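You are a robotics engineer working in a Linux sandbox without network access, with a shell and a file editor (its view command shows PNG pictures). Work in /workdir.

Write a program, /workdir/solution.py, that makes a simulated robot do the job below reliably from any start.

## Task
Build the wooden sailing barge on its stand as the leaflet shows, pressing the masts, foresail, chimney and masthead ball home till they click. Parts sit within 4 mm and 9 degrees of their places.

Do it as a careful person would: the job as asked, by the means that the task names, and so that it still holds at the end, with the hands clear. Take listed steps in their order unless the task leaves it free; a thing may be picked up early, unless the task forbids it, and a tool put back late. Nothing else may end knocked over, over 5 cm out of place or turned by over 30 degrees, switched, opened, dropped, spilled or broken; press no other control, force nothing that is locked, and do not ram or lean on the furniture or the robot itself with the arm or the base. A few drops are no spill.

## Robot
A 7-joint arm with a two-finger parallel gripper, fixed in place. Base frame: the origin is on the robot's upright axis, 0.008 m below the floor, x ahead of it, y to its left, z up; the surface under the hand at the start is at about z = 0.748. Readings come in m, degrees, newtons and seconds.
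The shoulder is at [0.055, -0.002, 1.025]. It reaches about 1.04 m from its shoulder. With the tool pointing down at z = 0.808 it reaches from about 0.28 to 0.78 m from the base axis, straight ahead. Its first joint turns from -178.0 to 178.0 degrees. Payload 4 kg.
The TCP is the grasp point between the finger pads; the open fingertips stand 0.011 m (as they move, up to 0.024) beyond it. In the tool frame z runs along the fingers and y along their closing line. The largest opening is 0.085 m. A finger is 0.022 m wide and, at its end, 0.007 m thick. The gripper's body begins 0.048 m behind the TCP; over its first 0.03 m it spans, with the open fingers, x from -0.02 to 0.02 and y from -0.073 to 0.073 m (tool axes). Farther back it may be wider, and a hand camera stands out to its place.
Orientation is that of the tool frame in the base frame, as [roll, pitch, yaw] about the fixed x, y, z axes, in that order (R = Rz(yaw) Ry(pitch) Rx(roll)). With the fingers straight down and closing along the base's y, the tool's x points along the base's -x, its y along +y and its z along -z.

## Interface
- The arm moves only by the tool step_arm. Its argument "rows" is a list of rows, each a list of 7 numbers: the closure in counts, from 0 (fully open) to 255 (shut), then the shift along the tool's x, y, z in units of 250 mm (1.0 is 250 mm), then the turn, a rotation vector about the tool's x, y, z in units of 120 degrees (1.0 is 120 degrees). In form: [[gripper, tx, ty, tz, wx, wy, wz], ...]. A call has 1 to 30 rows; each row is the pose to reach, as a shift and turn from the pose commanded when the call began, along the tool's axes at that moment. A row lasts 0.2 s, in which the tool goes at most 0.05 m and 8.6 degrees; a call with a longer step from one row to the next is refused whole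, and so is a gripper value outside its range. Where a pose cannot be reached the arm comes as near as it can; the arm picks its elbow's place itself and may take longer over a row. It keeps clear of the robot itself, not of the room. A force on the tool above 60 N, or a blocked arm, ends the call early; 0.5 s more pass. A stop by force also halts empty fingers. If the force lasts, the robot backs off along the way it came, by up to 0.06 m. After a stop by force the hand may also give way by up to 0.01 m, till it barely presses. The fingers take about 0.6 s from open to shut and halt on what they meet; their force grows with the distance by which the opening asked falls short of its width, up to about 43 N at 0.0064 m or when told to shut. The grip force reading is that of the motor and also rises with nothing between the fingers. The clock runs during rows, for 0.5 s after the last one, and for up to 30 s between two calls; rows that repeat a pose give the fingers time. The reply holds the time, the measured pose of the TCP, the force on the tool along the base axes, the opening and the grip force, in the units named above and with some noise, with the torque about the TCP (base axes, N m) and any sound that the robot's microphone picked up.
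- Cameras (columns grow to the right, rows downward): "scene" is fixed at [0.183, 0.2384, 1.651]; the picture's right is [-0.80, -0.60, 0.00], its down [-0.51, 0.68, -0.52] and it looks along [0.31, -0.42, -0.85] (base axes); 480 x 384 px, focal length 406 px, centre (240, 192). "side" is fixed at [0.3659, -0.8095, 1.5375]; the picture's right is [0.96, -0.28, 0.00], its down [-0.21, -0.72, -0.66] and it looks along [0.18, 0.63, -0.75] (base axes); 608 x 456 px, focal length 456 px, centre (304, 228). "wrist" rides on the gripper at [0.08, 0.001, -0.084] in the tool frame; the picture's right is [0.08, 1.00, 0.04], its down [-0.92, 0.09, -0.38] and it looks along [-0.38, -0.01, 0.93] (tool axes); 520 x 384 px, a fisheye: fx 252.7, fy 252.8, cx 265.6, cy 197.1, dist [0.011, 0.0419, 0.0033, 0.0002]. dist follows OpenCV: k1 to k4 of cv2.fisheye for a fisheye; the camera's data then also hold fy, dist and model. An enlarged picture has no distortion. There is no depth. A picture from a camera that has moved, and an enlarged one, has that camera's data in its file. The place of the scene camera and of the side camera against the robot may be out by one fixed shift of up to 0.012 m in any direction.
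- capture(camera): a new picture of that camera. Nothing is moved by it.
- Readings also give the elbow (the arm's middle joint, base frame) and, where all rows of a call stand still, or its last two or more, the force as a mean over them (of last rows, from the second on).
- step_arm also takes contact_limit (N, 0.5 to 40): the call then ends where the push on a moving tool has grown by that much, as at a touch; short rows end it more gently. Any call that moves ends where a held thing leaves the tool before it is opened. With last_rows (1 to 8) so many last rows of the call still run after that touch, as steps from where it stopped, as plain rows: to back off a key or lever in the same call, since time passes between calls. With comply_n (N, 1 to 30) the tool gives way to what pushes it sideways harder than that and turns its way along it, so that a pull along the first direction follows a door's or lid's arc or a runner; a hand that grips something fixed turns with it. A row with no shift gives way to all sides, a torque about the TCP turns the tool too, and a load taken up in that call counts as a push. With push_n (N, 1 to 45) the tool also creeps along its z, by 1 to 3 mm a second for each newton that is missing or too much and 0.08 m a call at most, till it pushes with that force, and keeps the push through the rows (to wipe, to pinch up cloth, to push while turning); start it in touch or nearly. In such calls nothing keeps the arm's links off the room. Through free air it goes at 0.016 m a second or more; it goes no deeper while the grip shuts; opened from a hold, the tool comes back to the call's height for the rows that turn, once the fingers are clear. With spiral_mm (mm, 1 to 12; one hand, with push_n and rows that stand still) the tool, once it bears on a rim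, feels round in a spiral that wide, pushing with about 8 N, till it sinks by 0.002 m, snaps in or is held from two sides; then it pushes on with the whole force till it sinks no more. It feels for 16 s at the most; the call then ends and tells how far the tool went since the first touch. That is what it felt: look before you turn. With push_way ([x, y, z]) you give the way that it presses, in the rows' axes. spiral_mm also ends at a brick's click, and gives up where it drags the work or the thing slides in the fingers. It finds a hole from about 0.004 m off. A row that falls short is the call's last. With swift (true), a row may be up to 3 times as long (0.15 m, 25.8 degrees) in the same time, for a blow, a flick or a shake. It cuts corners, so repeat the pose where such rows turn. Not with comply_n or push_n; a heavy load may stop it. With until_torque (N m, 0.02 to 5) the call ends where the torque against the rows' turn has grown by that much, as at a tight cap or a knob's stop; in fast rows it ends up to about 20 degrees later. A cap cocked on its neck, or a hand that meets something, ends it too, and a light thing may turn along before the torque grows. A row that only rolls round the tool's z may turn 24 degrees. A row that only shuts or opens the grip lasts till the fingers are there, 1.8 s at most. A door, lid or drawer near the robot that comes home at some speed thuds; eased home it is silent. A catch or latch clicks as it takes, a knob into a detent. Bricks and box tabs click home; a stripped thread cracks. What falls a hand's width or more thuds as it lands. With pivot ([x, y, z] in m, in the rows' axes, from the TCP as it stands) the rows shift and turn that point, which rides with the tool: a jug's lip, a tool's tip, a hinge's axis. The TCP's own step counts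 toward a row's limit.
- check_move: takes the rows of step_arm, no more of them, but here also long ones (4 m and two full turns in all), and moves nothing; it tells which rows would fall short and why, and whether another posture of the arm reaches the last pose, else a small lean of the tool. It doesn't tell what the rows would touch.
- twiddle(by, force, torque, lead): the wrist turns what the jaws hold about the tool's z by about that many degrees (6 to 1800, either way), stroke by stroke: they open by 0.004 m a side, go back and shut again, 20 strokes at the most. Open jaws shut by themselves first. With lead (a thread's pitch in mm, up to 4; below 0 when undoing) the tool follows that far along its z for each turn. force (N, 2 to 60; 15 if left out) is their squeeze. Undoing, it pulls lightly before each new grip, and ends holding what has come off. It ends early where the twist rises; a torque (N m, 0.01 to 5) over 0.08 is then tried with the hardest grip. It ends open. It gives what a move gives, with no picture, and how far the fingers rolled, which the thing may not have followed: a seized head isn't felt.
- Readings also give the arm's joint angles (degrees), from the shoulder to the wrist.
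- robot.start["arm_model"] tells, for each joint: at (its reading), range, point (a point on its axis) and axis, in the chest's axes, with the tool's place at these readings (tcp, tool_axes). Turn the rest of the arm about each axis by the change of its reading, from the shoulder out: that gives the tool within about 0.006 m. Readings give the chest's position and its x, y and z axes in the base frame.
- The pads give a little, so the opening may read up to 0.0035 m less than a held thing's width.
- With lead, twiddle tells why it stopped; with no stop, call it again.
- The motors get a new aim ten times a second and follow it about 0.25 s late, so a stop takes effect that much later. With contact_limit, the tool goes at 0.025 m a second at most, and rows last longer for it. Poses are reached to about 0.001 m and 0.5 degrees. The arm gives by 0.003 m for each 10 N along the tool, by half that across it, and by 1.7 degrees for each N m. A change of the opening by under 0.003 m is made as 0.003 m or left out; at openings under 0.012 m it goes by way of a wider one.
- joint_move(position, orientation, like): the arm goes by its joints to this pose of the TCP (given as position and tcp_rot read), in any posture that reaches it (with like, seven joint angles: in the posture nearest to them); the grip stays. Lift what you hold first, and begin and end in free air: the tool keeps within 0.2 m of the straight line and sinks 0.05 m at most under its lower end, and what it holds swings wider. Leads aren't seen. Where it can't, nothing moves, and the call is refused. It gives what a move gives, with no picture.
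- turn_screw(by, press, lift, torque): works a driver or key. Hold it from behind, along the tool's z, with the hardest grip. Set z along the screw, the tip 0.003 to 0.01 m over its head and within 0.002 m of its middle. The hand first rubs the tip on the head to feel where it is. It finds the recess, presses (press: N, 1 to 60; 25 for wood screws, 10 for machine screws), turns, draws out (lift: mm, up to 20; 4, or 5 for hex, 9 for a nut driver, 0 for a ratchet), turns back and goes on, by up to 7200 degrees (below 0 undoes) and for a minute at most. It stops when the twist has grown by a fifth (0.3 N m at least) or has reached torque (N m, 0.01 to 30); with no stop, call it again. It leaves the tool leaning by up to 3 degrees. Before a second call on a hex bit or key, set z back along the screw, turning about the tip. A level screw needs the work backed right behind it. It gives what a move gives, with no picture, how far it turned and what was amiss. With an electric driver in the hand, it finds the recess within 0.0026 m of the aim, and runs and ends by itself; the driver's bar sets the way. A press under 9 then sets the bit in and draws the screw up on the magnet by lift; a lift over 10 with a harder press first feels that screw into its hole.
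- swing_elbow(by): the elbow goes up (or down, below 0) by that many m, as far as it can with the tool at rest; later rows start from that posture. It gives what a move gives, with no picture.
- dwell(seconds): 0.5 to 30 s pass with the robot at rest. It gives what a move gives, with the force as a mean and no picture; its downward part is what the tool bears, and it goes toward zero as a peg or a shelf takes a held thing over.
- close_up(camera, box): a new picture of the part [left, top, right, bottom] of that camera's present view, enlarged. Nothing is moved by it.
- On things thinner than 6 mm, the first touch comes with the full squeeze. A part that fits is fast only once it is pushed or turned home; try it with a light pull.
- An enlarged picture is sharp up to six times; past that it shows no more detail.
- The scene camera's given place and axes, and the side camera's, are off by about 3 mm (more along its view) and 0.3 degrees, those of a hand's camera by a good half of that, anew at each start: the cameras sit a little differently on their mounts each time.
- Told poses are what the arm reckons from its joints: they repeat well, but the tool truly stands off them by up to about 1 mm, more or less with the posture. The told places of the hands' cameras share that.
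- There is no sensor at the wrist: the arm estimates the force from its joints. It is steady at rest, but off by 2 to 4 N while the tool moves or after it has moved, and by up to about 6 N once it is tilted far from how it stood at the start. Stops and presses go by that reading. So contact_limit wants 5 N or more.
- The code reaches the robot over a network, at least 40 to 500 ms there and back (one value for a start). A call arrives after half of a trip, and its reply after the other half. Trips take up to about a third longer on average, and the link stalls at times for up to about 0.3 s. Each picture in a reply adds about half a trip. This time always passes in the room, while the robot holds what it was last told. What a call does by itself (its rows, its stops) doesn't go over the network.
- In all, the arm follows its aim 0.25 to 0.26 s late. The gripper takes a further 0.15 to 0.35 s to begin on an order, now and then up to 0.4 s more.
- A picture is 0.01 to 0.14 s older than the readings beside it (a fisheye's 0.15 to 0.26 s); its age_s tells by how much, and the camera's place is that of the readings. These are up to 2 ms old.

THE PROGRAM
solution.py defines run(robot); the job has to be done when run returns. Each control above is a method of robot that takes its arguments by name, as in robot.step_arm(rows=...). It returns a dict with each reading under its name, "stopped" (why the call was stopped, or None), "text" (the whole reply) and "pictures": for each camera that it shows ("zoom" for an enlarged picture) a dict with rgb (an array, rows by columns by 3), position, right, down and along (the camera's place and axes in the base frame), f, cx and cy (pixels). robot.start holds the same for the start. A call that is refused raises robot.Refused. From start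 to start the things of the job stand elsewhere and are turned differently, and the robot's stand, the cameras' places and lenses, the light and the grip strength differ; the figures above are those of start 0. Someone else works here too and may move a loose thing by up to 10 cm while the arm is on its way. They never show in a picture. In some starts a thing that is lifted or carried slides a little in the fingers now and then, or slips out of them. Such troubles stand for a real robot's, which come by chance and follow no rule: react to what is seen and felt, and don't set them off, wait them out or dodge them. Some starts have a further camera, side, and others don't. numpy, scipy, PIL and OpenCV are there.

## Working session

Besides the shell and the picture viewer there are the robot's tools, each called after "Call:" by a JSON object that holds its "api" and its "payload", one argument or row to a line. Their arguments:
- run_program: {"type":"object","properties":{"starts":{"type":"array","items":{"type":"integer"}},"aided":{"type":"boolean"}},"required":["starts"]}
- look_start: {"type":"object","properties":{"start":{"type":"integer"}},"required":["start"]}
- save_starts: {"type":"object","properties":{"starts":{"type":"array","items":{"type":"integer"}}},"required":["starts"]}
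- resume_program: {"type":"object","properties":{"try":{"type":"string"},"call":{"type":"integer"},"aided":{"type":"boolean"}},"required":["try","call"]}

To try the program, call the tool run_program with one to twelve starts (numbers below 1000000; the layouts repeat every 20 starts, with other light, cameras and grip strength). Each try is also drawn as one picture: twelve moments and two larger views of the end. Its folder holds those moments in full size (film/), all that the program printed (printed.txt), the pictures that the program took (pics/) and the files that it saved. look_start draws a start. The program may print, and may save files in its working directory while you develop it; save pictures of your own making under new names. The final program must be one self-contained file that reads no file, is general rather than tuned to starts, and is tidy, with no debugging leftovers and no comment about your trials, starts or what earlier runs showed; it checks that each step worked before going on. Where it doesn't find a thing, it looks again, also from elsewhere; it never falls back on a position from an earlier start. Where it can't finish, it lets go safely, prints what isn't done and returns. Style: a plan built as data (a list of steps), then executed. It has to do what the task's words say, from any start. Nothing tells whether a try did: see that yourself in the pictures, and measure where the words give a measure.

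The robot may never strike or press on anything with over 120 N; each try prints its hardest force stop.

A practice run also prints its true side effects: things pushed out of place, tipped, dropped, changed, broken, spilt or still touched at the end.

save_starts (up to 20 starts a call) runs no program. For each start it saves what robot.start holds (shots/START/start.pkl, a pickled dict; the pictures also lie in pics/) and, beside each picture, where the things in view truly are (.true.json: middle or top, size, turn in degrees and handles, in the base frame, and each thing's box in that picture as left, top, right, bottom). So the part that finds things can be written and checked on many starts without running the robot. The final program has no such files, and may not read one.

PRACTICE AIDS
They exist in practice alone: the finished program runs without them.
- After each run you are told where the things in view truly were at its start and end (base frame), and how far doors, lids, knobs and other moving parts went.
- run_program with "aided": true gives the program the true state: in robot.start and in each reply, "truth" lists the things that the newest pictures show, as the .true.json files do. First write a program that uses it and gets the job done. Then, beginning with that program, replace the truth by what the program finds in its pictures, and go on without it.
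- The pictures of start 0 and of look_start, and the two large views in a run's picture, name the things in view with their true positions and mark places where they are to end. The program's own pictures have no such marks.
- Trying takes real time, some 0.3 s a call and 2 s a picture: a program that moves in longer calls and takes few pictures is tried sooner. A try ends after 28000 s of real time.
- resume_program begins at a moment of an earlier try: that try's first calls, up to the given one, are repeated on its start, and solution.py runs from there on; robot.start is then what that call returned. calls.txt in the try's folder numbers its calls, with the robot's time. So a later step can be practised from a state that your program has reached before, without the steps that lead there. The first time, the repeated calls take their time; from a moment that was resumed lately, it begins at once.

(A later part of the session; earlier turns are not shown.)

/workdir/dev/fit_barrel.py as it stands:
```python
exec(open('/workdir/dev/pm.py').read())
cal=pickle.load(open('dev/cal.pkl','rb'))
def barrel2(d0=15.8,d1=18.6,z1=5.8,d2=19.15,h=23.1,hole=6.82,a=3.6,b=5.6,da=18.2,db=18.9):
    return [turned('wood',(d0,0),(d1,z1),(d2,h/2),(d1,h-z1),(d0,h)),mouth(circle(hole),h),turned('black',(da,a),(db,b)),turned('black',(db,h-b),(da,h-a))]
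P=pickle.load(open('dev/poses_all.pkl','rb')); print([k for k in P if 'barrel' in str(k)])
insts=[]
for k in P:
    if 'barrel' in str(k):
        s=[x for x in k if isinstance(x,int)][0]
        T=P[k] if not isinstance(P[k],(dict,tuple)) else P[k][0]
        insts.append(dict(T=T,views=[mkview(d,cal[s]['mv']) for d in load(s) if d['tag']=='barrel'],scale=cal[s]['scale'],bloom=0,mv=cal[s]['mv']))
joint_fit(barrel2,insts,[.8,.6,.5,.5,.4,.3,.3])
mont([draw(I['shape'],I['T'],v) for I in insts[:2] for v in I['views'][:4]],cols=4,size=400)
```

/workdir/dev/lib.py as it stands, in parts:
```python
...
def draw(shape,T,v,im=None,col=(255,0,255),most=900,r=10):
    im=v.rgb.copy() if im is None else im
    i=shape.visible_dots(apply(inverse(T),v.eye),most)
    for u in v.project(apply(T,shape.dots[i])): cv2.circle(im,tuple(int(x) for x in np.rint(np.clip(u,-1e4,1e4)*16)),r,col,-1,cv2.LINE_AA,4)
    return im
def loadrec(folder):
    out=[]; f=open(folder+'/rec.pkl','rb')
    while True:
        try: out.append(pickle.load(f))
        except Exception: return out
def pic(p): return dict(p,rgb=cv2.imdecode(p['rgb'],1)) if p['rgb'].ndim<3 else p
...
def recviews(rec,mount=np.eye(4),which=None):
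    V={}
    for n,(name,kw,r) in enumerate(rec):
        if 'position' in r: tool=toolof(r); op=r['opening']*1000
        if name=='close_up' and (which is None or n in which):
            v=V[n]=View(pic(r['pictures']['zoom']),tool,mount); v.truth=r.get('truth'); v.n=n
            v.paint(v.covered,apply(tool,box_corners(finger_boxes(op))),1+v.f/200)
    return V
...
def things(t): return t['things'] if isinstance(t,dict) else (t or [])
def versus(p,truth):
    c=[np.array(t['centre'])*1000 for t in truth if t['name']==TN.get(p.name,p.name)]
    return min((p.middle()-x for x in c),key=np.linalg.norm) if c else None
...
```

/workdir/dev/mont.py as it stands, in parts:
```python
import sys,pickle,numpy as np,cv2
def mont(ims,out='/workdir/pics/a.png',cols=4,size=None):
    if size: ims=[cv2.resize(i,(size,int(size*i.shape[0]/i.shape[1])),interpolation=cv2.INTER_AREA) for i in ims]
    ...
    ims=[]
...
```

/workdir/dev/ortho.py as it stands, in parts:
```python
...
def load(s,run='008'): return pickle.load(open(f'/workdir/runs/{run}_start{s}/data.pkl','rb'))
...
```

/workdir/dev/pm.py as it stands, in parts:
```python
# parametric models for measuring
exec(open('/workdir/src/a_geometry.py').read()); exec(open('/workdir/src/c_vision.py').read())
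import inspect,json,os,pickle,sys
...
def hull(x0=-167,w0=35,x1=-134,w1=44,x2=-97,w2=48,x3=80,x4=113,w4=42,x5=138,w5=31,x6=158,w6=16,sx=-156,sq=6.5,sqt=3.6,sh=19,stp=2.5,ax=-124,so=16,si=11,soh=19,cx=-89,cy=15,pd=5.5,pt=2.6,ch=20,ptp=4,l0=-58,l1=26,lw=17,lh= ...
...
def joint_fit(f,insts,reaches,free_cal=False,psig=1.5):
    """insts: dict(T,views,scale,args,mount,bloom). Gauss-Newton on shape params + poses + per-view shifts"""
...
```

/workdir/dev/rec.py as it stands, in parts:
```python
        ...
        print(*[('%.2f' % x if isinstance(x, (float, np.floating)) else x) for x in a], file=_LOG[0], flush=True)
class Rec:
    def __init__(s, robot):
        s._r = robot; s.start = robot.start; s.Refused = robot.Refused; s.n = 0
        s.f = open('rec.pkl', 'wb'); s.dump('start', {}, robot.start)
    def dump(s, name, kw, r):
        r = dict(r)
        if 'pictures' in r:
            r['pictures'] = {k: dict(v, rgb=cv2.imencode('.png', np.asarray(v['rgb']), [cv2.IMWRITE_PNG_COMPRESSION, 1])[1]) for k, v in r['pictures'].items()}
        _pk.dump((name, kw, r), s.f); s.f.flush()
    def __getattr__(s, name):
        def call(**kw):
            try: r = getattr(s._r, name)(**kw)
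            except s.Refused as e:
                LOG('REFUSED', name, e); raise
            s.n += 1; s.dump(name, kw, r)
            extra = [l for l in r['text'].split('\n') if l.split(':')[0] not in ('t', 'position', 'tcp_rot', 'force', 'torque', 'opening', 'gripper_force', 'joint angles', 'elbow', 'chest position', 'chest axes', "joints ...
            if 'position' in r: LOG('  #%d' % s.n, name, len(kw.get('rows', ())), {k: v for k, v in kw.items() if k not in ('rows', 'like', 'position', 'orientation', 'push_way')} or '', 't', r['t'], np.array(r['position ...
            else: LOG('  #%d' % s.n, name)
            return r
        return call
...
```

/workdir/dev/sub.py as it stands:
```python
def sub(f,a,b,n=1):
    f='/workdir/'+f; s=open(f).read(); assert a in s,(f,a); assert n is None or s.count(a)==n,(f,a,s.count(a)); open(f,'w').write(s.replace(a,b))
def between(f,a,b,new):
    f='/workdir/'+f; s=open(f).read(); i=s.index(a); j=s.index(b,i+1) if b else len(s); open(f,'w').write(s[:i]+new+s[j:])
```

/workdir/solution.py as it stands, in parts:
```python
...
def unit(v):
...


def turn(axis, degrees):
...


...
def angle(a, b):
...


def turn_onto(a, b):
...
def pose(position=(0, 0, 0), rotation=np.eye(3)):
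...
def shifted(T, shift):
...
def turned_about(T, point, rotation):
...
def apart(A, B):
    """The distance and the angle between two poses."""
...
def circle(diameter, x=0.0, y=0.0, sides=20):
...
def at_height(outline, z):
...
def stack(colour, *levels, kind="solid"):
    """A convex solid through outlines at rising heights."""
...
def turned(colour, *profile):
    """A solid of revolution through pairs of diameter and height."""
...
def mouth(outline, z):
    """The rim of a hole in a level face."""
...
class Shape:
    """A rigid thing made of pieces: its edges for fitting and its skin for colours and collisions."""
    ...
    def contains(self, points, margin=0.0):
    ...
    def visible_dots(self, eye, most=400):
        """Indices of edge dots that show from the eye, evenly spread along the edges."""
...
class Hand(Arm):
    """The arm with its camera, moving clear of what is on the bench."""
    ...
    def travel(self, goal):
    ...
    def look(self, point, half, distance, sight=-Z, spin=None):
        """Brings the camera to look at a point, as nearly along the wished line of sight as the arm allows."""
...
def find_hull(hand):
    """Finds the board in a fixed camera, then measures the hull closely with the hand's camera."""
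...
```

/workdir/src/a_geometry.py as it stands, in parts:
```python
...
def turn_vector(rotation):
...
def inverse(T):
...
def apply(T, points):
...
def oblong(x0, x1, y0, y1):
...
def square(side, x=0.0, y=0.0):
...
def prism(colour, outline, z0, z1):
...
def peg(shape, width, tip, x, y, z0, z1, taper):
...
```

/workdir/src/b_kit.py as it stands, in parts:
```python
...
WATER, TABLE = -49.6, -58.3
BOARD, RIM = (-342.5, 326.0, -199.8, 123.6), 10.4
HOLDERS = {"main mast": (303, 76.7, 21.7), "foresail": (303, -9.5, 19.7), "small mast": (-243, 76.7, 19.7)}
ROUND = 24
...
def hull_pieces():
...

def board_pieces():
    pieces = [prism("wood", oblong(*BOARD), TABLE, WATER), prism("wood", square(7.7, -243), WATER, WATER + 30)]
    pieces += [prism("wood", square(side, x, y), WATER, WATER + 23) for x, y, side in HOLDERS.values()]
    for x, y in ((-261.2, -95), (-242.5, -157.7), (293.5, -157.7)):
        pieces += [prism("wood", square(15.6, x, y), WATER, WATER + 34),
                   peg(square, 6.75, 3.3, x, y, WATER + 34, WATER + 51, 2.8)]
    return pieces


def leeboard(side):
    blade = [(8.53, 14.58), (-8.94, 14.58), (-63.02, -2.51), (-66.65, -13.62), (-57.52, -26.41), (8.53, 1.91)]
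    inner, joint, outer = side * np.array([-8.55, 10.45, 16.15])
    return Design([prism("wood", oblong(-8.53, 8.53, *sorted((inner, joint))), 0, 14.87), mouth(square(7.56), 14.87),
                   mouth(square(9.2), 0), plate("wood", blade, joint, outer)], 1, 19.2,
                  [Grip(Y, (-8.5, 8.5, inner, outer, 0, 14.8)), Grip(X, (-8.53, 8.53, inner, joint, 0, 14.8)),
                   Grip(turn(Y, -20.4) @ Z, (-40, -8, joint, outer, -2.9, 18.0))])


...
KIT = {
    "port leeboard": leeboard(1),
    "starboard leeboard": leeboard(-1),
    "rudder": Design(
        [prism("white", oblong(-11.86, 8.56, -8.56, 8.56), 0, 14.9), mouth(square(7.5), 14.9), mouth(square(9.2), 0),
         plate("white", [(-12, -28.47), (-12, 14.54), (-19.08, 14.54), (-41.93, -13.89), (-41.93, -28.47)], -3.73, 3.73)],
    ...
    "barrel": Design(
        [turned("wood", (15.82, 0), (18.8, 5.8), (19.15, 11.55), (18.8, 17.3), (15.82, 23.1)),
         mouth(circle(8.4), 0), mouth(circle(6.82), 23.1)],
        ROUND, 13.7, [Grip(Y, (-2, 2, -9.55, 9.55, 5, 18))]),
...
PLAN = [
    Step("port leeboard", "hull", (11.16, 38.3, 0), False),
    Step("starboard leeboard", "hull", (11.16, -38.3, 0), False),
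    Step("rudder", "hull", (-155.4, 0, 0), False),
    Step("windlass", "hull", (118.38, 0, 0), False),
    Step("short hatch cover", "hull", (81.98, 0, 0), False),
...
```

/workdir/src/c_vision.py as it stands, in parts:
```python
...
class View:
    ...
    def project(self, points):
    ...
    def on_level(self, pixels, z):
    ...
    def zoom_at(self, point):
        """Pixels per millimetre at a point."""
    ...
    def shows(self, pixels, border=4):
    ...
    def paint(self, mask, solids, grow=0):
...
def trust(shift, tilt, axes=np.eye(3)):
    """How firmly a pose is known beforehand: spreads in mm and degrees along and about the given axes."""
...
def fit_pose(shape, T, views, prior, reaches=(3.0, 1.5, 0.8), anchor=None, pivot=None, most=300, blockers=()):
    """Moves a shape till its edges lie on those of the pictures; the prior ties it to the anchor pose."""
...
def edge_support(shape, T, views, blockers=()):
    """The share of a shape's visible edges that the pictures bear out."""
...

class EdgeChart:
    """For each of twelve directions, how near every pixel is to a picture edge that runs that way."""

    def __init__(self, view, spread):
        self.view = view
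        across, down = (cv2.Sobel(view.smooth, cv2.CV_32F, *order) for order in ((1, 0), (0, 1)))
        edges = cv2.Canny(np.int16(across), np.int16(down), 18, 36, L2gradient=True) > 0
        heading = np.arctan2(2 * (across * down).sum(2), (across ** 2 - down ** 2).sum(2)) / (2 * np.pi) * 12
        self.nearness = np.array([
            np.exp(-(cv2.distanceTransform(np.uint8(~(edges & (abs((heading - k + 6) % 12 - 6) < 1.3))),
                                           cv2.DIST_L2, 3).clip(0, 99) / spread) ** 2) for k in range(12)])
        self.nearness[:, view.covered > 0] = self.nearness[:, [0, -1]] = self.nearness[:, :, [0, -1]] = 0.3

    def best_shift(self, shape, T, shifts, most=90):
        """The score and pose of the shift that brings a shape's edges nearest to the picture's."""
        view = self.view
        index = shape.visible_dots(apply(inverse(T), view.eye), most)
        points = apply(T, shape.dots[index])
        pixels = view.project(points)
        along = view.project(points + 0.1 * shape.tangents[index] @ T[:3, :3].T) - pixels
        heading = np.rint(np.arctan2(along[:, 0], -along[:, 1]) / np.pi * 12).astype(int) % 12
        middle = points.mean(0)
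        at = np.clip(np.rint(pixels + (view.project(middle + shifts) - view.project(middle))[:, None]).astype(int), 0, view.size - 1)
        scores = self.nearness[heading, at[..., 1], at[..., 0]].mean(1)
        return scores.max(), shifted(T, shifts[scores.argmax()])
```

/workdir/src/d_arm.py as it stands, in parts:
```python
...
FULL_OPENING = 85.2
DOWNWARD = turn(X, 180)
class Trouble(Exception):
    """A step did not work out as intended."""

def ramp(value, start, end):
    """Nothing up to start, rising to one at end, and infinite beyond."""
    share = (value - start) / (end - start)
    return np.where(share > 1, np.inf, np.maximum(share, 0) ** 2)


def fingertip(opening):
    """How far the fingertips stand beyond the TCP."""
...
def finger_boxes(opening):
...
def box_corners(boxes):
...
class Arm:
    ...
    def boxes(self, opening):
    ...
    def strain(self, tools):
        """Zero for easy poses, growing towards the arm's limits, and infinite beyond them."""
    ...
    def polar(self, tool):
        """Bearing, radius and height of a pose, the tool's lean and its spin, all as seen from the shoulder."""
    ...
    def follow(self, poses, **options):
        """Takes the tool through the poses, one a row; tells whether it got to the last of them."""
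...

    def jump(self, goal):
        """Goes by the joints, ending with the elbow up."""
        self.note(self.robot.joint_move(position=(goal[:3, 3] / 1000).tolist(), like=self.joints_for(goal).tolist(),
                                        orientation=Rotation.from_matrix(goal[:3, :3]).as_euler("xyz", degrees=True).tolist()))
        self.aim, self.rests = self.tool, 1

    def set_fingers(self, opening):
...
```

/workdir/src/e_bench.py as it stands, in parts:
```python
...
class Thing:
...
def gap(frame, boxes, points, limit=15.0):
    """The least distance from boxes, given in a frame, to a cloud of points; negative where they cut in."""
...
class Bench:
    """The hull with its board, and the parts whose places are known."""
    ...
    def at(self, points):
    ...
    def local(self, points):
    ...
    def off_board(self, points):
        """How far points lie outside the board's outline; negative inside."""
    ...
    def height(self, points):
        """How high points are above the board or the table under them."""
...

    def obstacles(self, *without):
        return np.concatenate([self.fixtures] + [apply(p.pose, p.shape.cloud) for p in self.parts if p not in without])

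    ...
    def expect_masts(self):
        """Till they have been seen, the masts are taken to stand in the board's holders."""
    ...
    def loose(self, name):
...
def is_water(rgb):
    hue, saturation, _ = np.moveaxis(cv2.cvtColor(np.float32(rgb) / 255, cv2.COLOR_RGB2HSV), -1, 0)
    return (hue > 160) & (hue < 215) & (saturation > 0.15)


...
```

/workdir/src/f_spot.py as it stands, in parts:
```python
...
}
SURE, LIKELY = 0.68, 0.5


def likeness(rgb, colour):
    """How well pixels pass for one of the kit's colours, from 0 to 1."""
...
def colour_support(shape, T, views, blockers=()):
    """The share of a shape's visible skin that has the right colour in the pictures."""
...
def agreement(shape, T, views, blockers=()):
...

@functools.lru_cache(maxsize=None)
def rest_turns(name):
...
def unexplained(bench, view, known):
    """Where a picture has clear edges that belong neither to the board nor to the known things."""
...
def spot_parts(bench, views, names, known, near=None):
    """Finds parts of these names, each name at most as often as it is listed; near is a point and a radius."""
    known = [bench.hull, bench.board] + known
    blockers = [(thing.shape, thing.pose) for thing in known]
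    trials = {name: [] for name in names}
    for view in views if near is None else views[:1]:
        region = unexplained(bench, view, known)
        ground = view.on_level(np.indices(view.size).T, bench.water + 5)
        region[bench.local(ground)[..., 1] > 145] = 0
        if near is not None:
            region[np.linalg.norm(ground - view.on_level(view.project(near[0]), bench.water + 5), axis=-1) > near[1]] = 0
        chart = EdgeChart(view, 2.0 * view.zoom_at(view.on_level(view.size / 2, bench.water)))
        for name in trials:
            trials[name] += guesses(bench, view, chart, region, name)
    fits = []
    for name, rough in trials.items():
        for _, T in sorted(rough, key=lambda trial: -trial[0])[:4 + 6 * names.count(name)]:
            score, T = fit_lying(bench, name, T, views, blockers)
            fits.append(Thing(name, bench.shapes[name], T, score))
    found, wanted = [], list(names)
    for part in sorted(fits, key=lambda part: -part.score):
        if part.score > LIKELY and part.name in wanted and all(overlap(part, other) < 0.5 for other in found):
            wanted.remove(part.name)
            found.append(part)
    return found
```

```bash
cd /workdir && sed -i 's/^for k in P:/for s,T in (P["barrel"].items() if isinstance(P["barrel"],dict) else [(x[0],x[-1]) for x in P["barrel"]]):/; /if .barrel. in str(k):$/d; /s=\[x for x in k/d; /T=P\[k\] if/d' dev/fit_barrel.py && python3 -c "
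import pickle;print(pickle.load(open('dev/poses_all.pkl','rb'))['barrel'][0])"; OPENBLAS_NUM_THREADS=1 python3 dev/fit_barrel.py; cat > dev/t_un.py <<'E'
exec(open('/workdir/dev/lib.py').read())
ims=[]
for d in sys.argv[1:]:
    T,k,m=pickle.load(open(d+'/cal.pkl','rb')); b=Bench(T,k); b.expect_masts()
    V=list(recviews(loadrec(d),m).values())[7:22]
    for v in [V[i] for i in (5,6,7,8)]:
        r=unexplained(b,v,[b.hull,b.board]+b.parts); im=v.rgb.copy()
        im[cv2.Canny(np.uint8(v.smooth), 25, 60, L2gradient=True) > 0]=(255,0,255)
        cv2.drawContours(im,cv2.findContours(r,cv2.RETR_LIST,1)[0],-1,(255,0,0),1); ims.append(im)
mont(ims,cols=4,size=450)
E
python3 dev/t_un.py runs/010_start{0,1,2}
```

```text
(0, array([[-8.35925992e-01,  5.48834769e-01,  2.85176341e-03,
         5.51153830e+02],
       [-5.48834582e-01, -8.35930475e-01,  9.17747722e-04,
        -3.17317404e+02],
       [ 2.88756780e-03, -7.97977208e-04,  9.99995513e-01,
         7.57781688e+02],
       [ 0.00000000e+00,  0.00000000e+00,  0.00000000e+00,
         1.00000000e+00]]), ())
['barrel']Traceback (most recent call last):
  File "/workdir/dev/fit_barrel.py", line 9, in <module>
    joint_fit(barrel2,insts,[.8,.6,.5,.5,.4,.3,.3])
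    ~~~~~~~~~^^^^^^^^^^^^^^^^^^^^^^^^^^^^^^^^^^^^^^
  File "<string>", line 71, in joint_fit
  File "<string>", line 73, in match_edges
  File "<string>", line 51, in inverse
TypeError: tuple indices must be integers or slices, not tuple
```

View /workdir/pics/a.png

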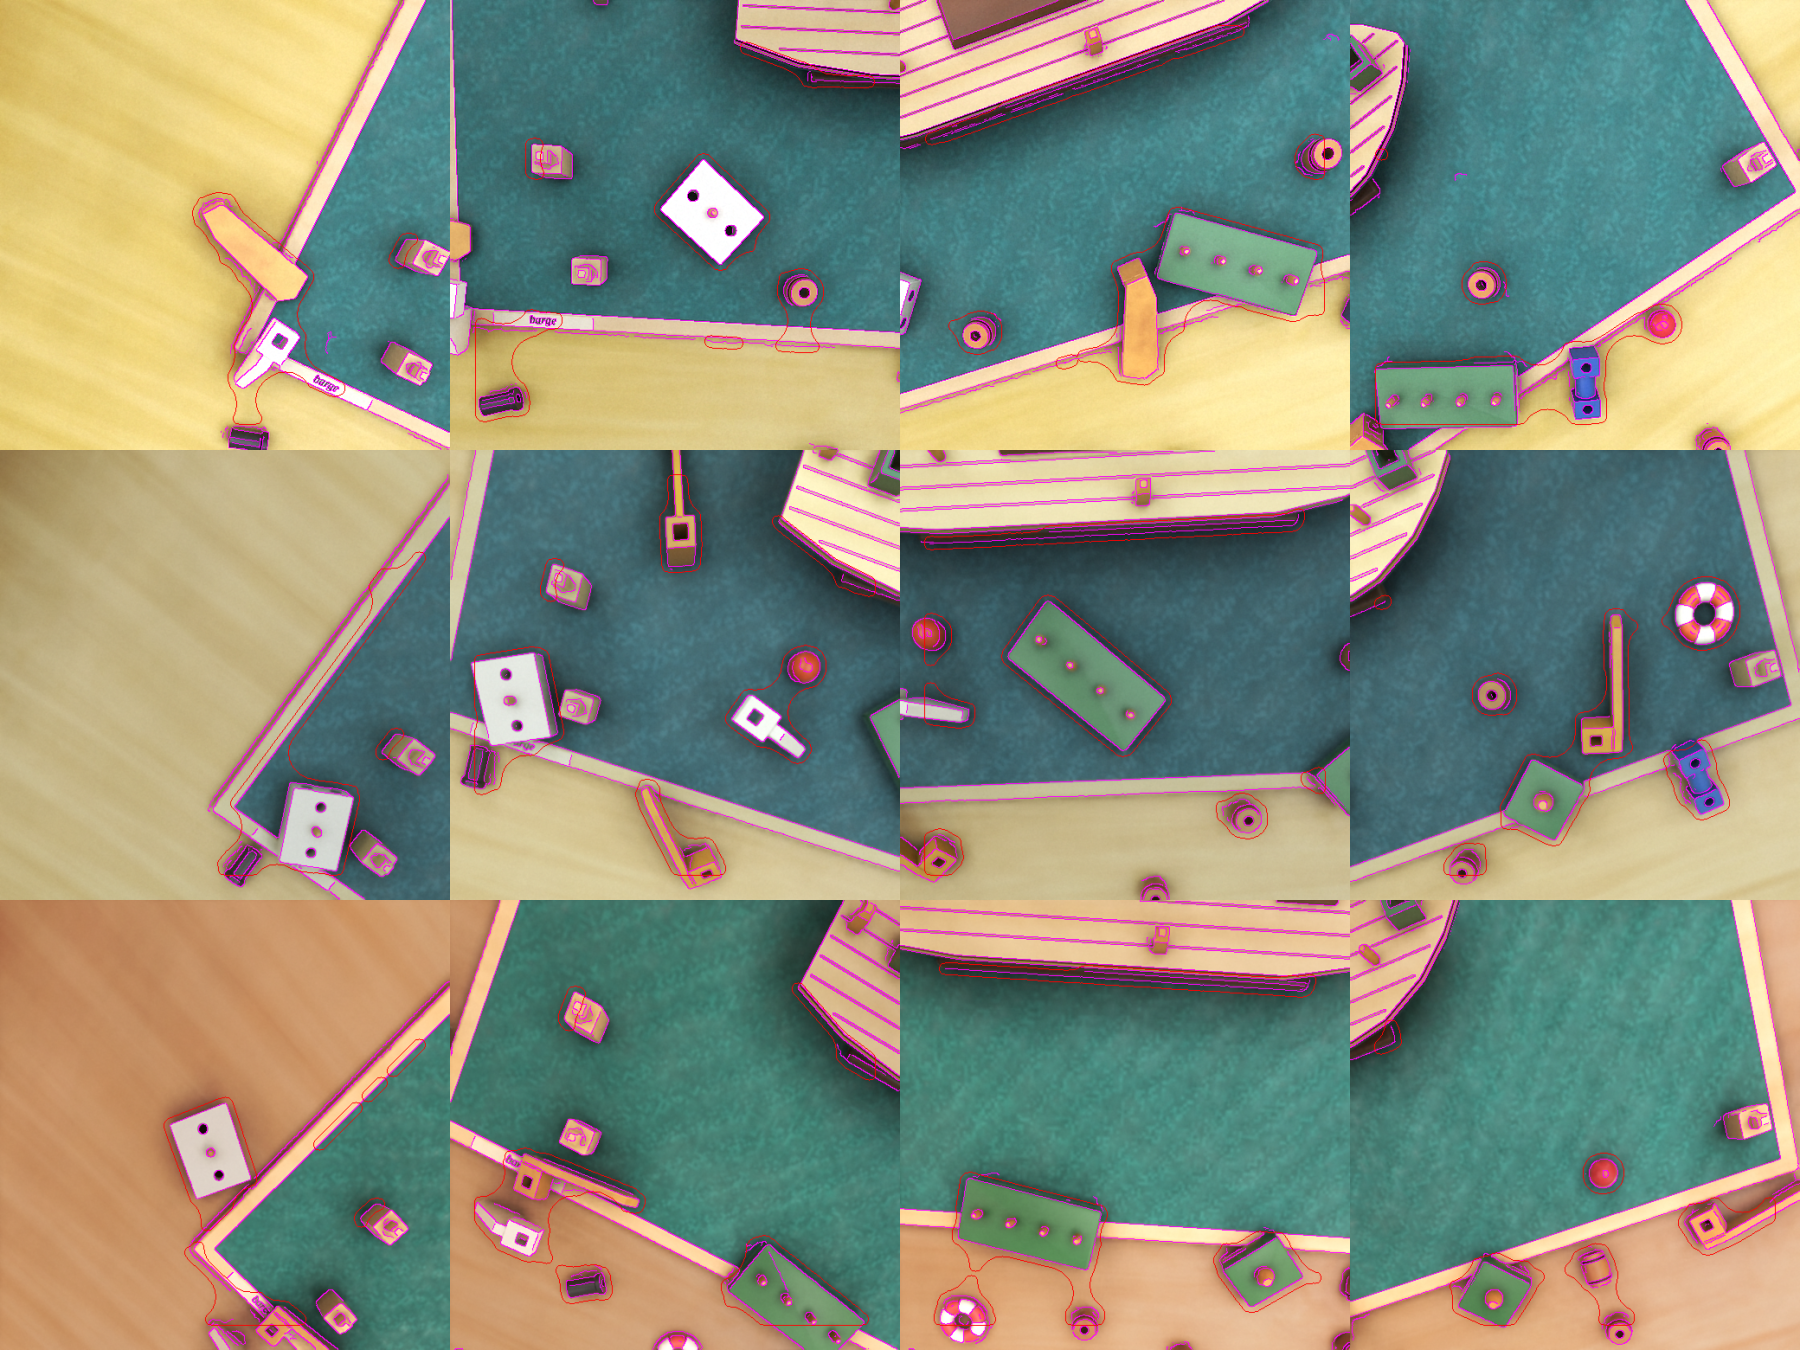

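```bash
cd /workdir && sed -i 's/x\[-1\]/x[1]/' dev/fit_barrel.py && OPENBLAS_NUM_THREADS=1 python3 dev/fit_barrel.py; cp pics/a.png pics/b.png; cat > dev/fit_stand.py <<'E'
exec(open('/workdir/dev/pm.py').read())
exec(open('/workdir/dev/lib.py').read())
def stand(x0=-122,x1=122,w=38,z=-41, rx0=-272,rx1=-253.5,ry=-95,rw=7.8,rh=34,px=-261,ph=17,ax=-242.5,ay=-157.7,ah=34,aph=17):
    return [prism('wood',oblong(x0,x1,-w,w),WATER,z),hull_pieces()[0],prism('wood',oblong(rx0,rx1,ry-rw,ry+rw),WATER,WATER+rh),peg(square,6.75,3.3,px,ry,WATER+rh,WATER+rh+ph,2.8),prism('wood',square(15.6,ax,ay),WATER,WATER+ah),peg(square,6.75,3.3,ax,ay,WATER+ah,WATER+ah+aph,2.8)]
insts=[]
for s in (0,2,3):
    d=f'runs/010_start{s}'; T,k,m=pickle.load(open(d+'/cal.pkl','rb')); V=list(recviews(loadrec(d),m).values())
    c=apply(inverse(V[0].tool),V[0].told[:3,3]); mv=np.r_[apply(m,c)-c,np.radians(turn_vector(m[:3,:3]))]
    insts.append(dict(T=T,views=[V[i] for i in (3,12,13,14,15)],scale=k,bloom=0,mv=mv,tilt=.01))
joint_fit(stand,insts,[6,4,3,2,1.5,1,1,1],psig=5)
I=insts[0]
mont([draw(I['shape'],I['T'],v,most=2000) for v in I['views'][:4]]+[cv2.imread('pics/b.png')[:400,k:k+400,::-1] for k in (0,400)],cols=3,size=520)
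E
python3 dev/fit_stand.py
```

```text
['barrel']
barrel2 med err 0.25 d0=15.83 d1=18.64 z1=4.46 d2=19.13 h=23.02 hole=6.79 a=2.90 b=4.78 da=17.79 db=18.73
stand med err 0.33 x0=-120.91? x1=121.67? w=36.81 z=-38.81? rx0=-273.44? rx1=-256.83? ry=-96.14 rw=7.47 rh=35.12? px=-259.93? ph=17.33? ax=-241.01? ay=-158.24 ah=33.22? aph=17.32?
```

View /workdir/pics/a.png

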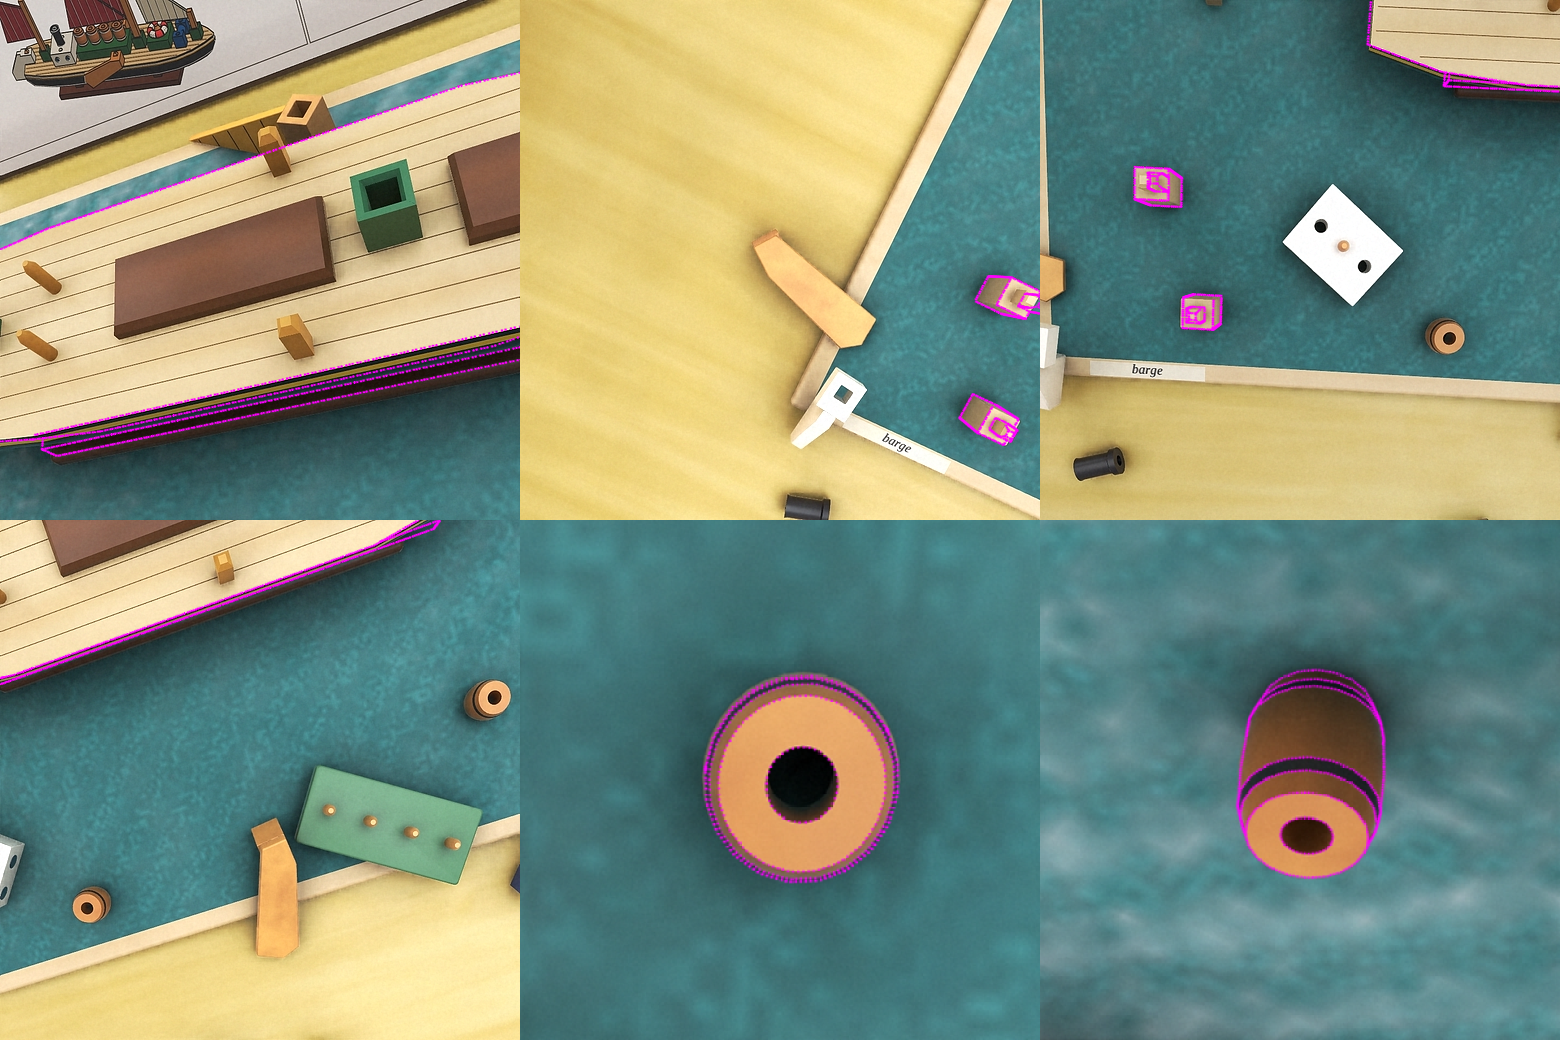

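```bash
cd /workdir && python3 - <<'E'
import sys; sys.path.insert(0,'dev')
from sub import *
sub('src/b_kit.py','''        [turned("wood", (15.82, 0), (18.8, 5.8), (19.15, 11.55), (18.8, 17.3), (15.82, 23.1)),
         mouth(circle(8.4), 0), mouth(circle(6.82), 23.1)],''','''        [turned("wood", (15.83, 0), (18.64, 4.6), (19.13, 11.5), (18.64, 18.4), (15.83, 23.02)),
         turned("black", (17.8, 2.9), (18.73, 4.78)), turned("black", (18.73, 18.24), (17.8, 20.12)),
         mouth(circle(8.4), 0), mouth(circle(6.8), 23.02)],''')
between('src/b_kit.py','def board_pieces','def leeboard','''def board_pieces():
    """The board first, then the hull's stand, the masts' holders and the bare posts."""
    pieces = [prism("wood", oblong(*BOARD), TABLE, WATER), prism("wood", oblong(-118, 118, -46, 46), WATER, -40)]
    pieces += [prism("wood", square(side, x, y), WATER, WATER + 23) for x, y, side in HOLDERS.values()]
    pieces.append(prism("wood", square(7.7, -243), WATER, WATER + 30))
    for x, y, offset in ((-264.5, -96, 4), (-242, -158, 0), (293.5, -158, 0)):
        pieces += [prism("wood", square(16, x, y), WATER, WATER + 34),
                   peg(square, 6.75, 3.3, x + offset, y, WATER + 34, WATER + 52, 2.8)]
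    return pieces


''')
between('src/c_vision.py','class EdgeChart',None,'''class EdgeChart:
    """For each of twelve directions, how near every pixel is to a picture edge that runs that way."""

    def __init__(self, view, spread):
        self.view = view
        across, down = (cv2.Sobel(view.smooth, cv2.CV_32F, *order) for order in ((1, 0), (0, 1)))
        edges = cv2.Canny(np.int16(across), np.int16(down), 18, 40, L2gradient=True) > 0
        heading = np.arctan2(2 * (across * down).sum(2), (across ** 2 - down ** 2).sum(2)) / (2 * np.pi) * 12
        self.nearness = np.array([
            np.exp(-(cv2.distanceTransform(np.uint8(~(edges & (abs((heading - k + 6) % 12 - 6) < 1.3))),
                                           cv2.DIST_L2, 3).clip(0, 5 * spread) / spread) ** 2) for k in range(12)])
        self.nearness[:, view.covered > 0] = 0.3
        self.nearness = np.uint8(self.nearness * 255)

    def best_shift(self, shape, T, shifts, most=90):
        """The score and pose of the shift that brings a shape's edges nearest to the picture's."""
        view = self.view
        index = shape.visible_dots(apply(inverse(T), view.eye), most)
        points = apply(T, shape.dots[index])
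        pixels = view.project(points)
        along = view.project(points + 0.1 * shape.tangents[index] @ T[:3, :3].T) - pixels
        heading = np.rint(np.arctan2(along[:, 0], -along[:, 1]) / np.pi * 12).astype(int) % 12
        middle = points.mean(0)
        cells, offsets = (np.rint(p).astype(int) @ (1, view.size[0])
                          for p in (pixels, view.project(middle + shifts) - view.project(middle)))
        scores = self.nearness.take((cells + heading * view.size.prod())[:, None] + offsets, mode="clip").mean(0) / 255
        return scores.max(), shifted(T, shifts[scores.argmax()])


''')
between('src/f_spot.py','@functools.lru_cache',None,'''def alike(name, T):
    """All the poses in which a part looks the same as in this one."""
    return np.array([T @ pose(rotation=turn(Z, 360 * k / KIT[name].turns)) for k in range(KIT[name].turns)])


@functools.lru_cache(maxsize=None)
def rest_turns(name):
    """The rotations in which a part can lie on a level top, the steadiest first."""
    shape = Shape(KIT[name].pieces)
    if not shape.walls:
        return [np.eye(3)]
    grid = shape.middle + np.stack(np.meshgrid(*[np.linspace(-0.5, 0.5, 30)] * 3), -1).reshape(-1, 3) * np.ptp(shape.corners, 0)
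    corners = shape.corners - grid[shape.contains(grid)].mean(0)
    stands, rests = [], []
    for face in np.unique(ConvexHull(corners).equations.round(4), axis=0):
        rotation = turn_onto(-face[:3], Z)
        lying = corners @ rotation.T
        foot = cv2.convexHull(np.float32(lying[lying[:, 2] < lying[:, 2].min() + 0.2, :2]))
        stands.append((cv2.pointPolygonTest(foot, (0, 0), True), rotation))
    for margin, rotation in sorted(stands, key=lambda stand: -stand[0]):
        ups = alike(name, pose(rotation=rotation))[:, 2, :3]
        if margin > -0.4 and all(angle(ups, rest[2]).min() > 20 for rest in rests):
            rests.append(rotation)
    return rests


def find_blobs(bench, view, known, within=None):
    """Masks round the clear edges that belong neither to the board nor to a known thing."""
    zoom = view.zoom_at(view.on_level(view.size / 2, bench.water))
    ground = view.on_level(np.indices(view.size).T, bench.water)
    hue = cv2.cvtColor(view.smooth, cv2.COLOR_RGB2HSV)[..., 0]
    afloat = bench.off_board(ground) < -RIM
    sample = hue[afloat & is_water(view.smooth)]
    water = afloat & (abs(hue - (np.median(sample) if len(sample) else 0)) < 17)
    disc = cv2.getStructuringElement(cv2.MORPH_ELLIPSE, (2 * int(1.5 * zoom) + 1,) * 2)
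    explained = cv2.erode(np.uint8(water), disc) | view.covered | np.uint8(bench.local(ground)[..., 1] > 135)
    for inset, z in ((0, TABLE), (0, WATER), (RIM, WATER)):
        rim = oblong(*np.add(BOARD, (inset, -inset, inset, -inset)))
        rim = np.linspace(rim, np.roll(rim, -1, 0), 30, axis=1).reshape(-1, 2)
        cv2.polylines(explained, [np.int32(view.project(bench.at(at_height(rim, z))))], True, 1, int(4.5 * zoom))
    for thing in known:
        view.paint(explained, [apply(thing.pose, solid) for solid in thing.shape.solids[thing is bench.board:]], 2.5 * zoom)
    edges = (cv2.Canny(np.uint8(view.smooth), 25, 55, L2gradient=True) > 0) & (explained == 0)
    if within is not None:
        edges &= within
    count, labels = cv2.connectedComponents(cv2.dilate(np.uint8(edges), disc, iterations=2))
    pixels, owners = np.argwhere(edges)[:, ::-1], labels[edges]
    blobs = []
    for label in np.flatnonzero(np.bincount(owners, minlength=count) > 25 * zoom):
        outline = cv2.convexHull(np.int32(pixels[owners == label]))
        middle, radius = cv2.minEnclosingCircle(outline)
        if min(cv2.minAreaRect(outline)[1]) > 5.5 * zoom:
            mask = cv2.dilate(cv2.fillConvexPoly(np.zeros_like(explained), outline, 1), disc) > 0
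            blobs.append(Blob(mask, view.on_level(middle, bench.water + 8), radius / zoom))
    return blobs


def guesses(bench, chart, blob, name):
    """Rough poses in which a part may lie with its middle in a blob, the likeliest first."""
    view, shape = chart.view, bench.shapes[name]
    zoom = view.zoom_at(blob.middle)
    stride = max(2, int(1.7 * zoom))
    mask = blob.mask[::stride, ::stride]
    tones, counts = np.unique(shape.colours, return_counts=True)
    tinted = mask * likeness(view.smooth[::stride, ::stride], tones[counts.argmax()].replace("striped", "red"))
    if blob.radius < 0.5 * shape.radius or tinted.sum() * (stride / zoom) ** 2 < 4 * shape.radius:
        return []
    width = int(min(shape.radius, 20) * 1.4 * zoom / stride)
    count, groups = cv2.connectedComponents(np.uint8(mask & (cv2.blur(tinted, (width, width)) > 0.1)))
    found = []
    for group, rest in itertools.product(range(1, count), rest_turns(name)):
        pixels = np.argwhere(groups == group)[:, ::-1] * stride
        spot = view.on_level(pixels.mean(0), bench.water)
        places = view.on_level(pixels, spot[2] - bench.height(spot) - ((shape.corners - shape.middle) @ rest[2]).min())
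        middle = places.mean(0)
        span = 360 / KIT[name].turns if abs(rest[2, 2]) > 0.99 else 360
        turns = [turn(Z, yaw) @ rest for yaw in np.arange(0, span, np.clip(330 / shape.radius, 5, 15))]
        trials = [chart.best_shift(shape, pose(middle - R @ shape.middle, R), places - middle) for R in turns]
        trials.sort(key=lambda trial: -trial[0])
        found += trials[:1] + [trial for trial in trials if apart(trial[1], trials[0][1])[1] > 40][:1]
    found = [(score * min(1.0, 0.4 + colour_support(shape, T, [view])), T) for score, T in found]
    return [T for score, T in sorted(found, key=lambda trial: -trial[0]) if score > 0.35][:5]


def showing(views, shape, T):
    """The pictures that show most of a shape."""
    return [view for view in views if view.shows(view.project(apply(T, shape.cloud))).mean() > 0.65]


def fit_lying(bench, name, T, views, blockers):
    """Fits a loose part so that it rests on the board or the table, level unless leaning fits better."""
    shape = bench.shapes[name]
    views = showing(views, shape, T)[:3]
    if not views:
        return Thing(name, shape, T)

    def settled(T, tilt):
        for reaches in ((3.0, 2.0), (1.5, 0.8)):
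            sight = apply(T, shape.middle) - views[0].eye
            T = shifted(T, -sight / sight[2] * bench.height(apply(T, shape.cloud)).min())
            T = fit_pose(shape, T, views, trust((10, 10, 0.1 + tilt / 15), (tilt, tilt, 15)), reaches, blockers=blockers)
        afloat = abs(bench.height(apply(T, shape.cloud)).min())
        return Thing(name, shape, T, agreement(shape, T, views, blockers) - 0.02 * afloat)

    ups = np.concatenate([alike(name, pose(rotation=rest))[:, 2, :3] for rest in rest_turns(name)]) @ T[:3, :3].T
    level = settled(turned_about(T, apply(T, shape.middle), turn_onto(ups[ups[:, 2].argmax()], Z)), 0.2)
    leaning = settled(fit_pose(shape, T, views, trust(8, 12), (4.0, 3.0), blockers=blockers), 10)
    on_edge = abs(bench.off_board(apply(leaning.pose, shape.cloud))).min() < 2
    leaning.score -= 0.02 if on_edge else 0.06
    return max(level, leaning, key=lambda part: part.score)


def overlap(a, b):
    """The larger share of either thing that lies in the other's place, seen from above."""
    if np.linalg.norm(a.middle() - b.middle()) > a.shape.radius + b.shape.radius:
        return 0.0
    clouds = [apply(thing.pose, thing.shape.cloud)[:, :2] for thing in (a, b)]
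    return max((cKDTree(one).query(other)[0] < 2).mean() for one, other in (clouds, clouds[::-1]))


def explain(bench, chart, blob, names, known, views, depth=3):
    """Every likely reading of a blob as a part, and of what is left of it beside the best reading."""
    blockers = [(thing.shape, thing.pose) for thing in known]
    parts = [fit_lying(bench, name, T, views, blockers) for name in names for T in guesses(bench, chart, blob, name)]
    parts = sorted((part for part in parts if part.score > LIKELY), key=lambda part: -part.score)
    if parts and depth and blob.radius > 15:
        known = known + parts[:1]
        for rest in find_blobs(bench, chart.view, known, blob.mask):
            parts += explain(bench, chart, rest, names, known, views, depth - 1)
    return parts


def choose_readings(parts, names):
    """The best readings that do not contradict each other, each name at most as often as it is listed."""
    found, wanted = [], list(names)
    for part in sorted(parts, key=lambda part: -part.score):
        if part.name in wanted and all(overlap(part, other) < 0.5 for other in found):
            wanted.remove(part.name)
            found.append(part)
    return found


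''')
sub('src/f_spot.py','SURE, LIKELY = 0.68, 0.5\n','SURE, LIKELY = 0.65, 0.42\n\nBlob = namedtuple("Blob", "mask middle radius")\n')
sub('src/e_bench.py','(hue > 160) & (hue < 215)','(hue > 150) & (hue < 220)')
sub('src/e_bench.py','''    def obstacles(self''','''    def things(self, *without):
        return [thing for thing in [self.hull, self.board] + self.parts if thing not in without]

    def blockers(self, *without):
        return [(thing.shape, thing.pose) for thing in self.things(*without)]

    def obstacles(self''')
E
cat > src/g_grasp.py <<'E'
# ---------------------------------------------------------------- choosing grasps

STANDOFF = 45.0
REGRASP_COST = 2.5

Grasps = namedtuple("Grasps", "tools widths costs")
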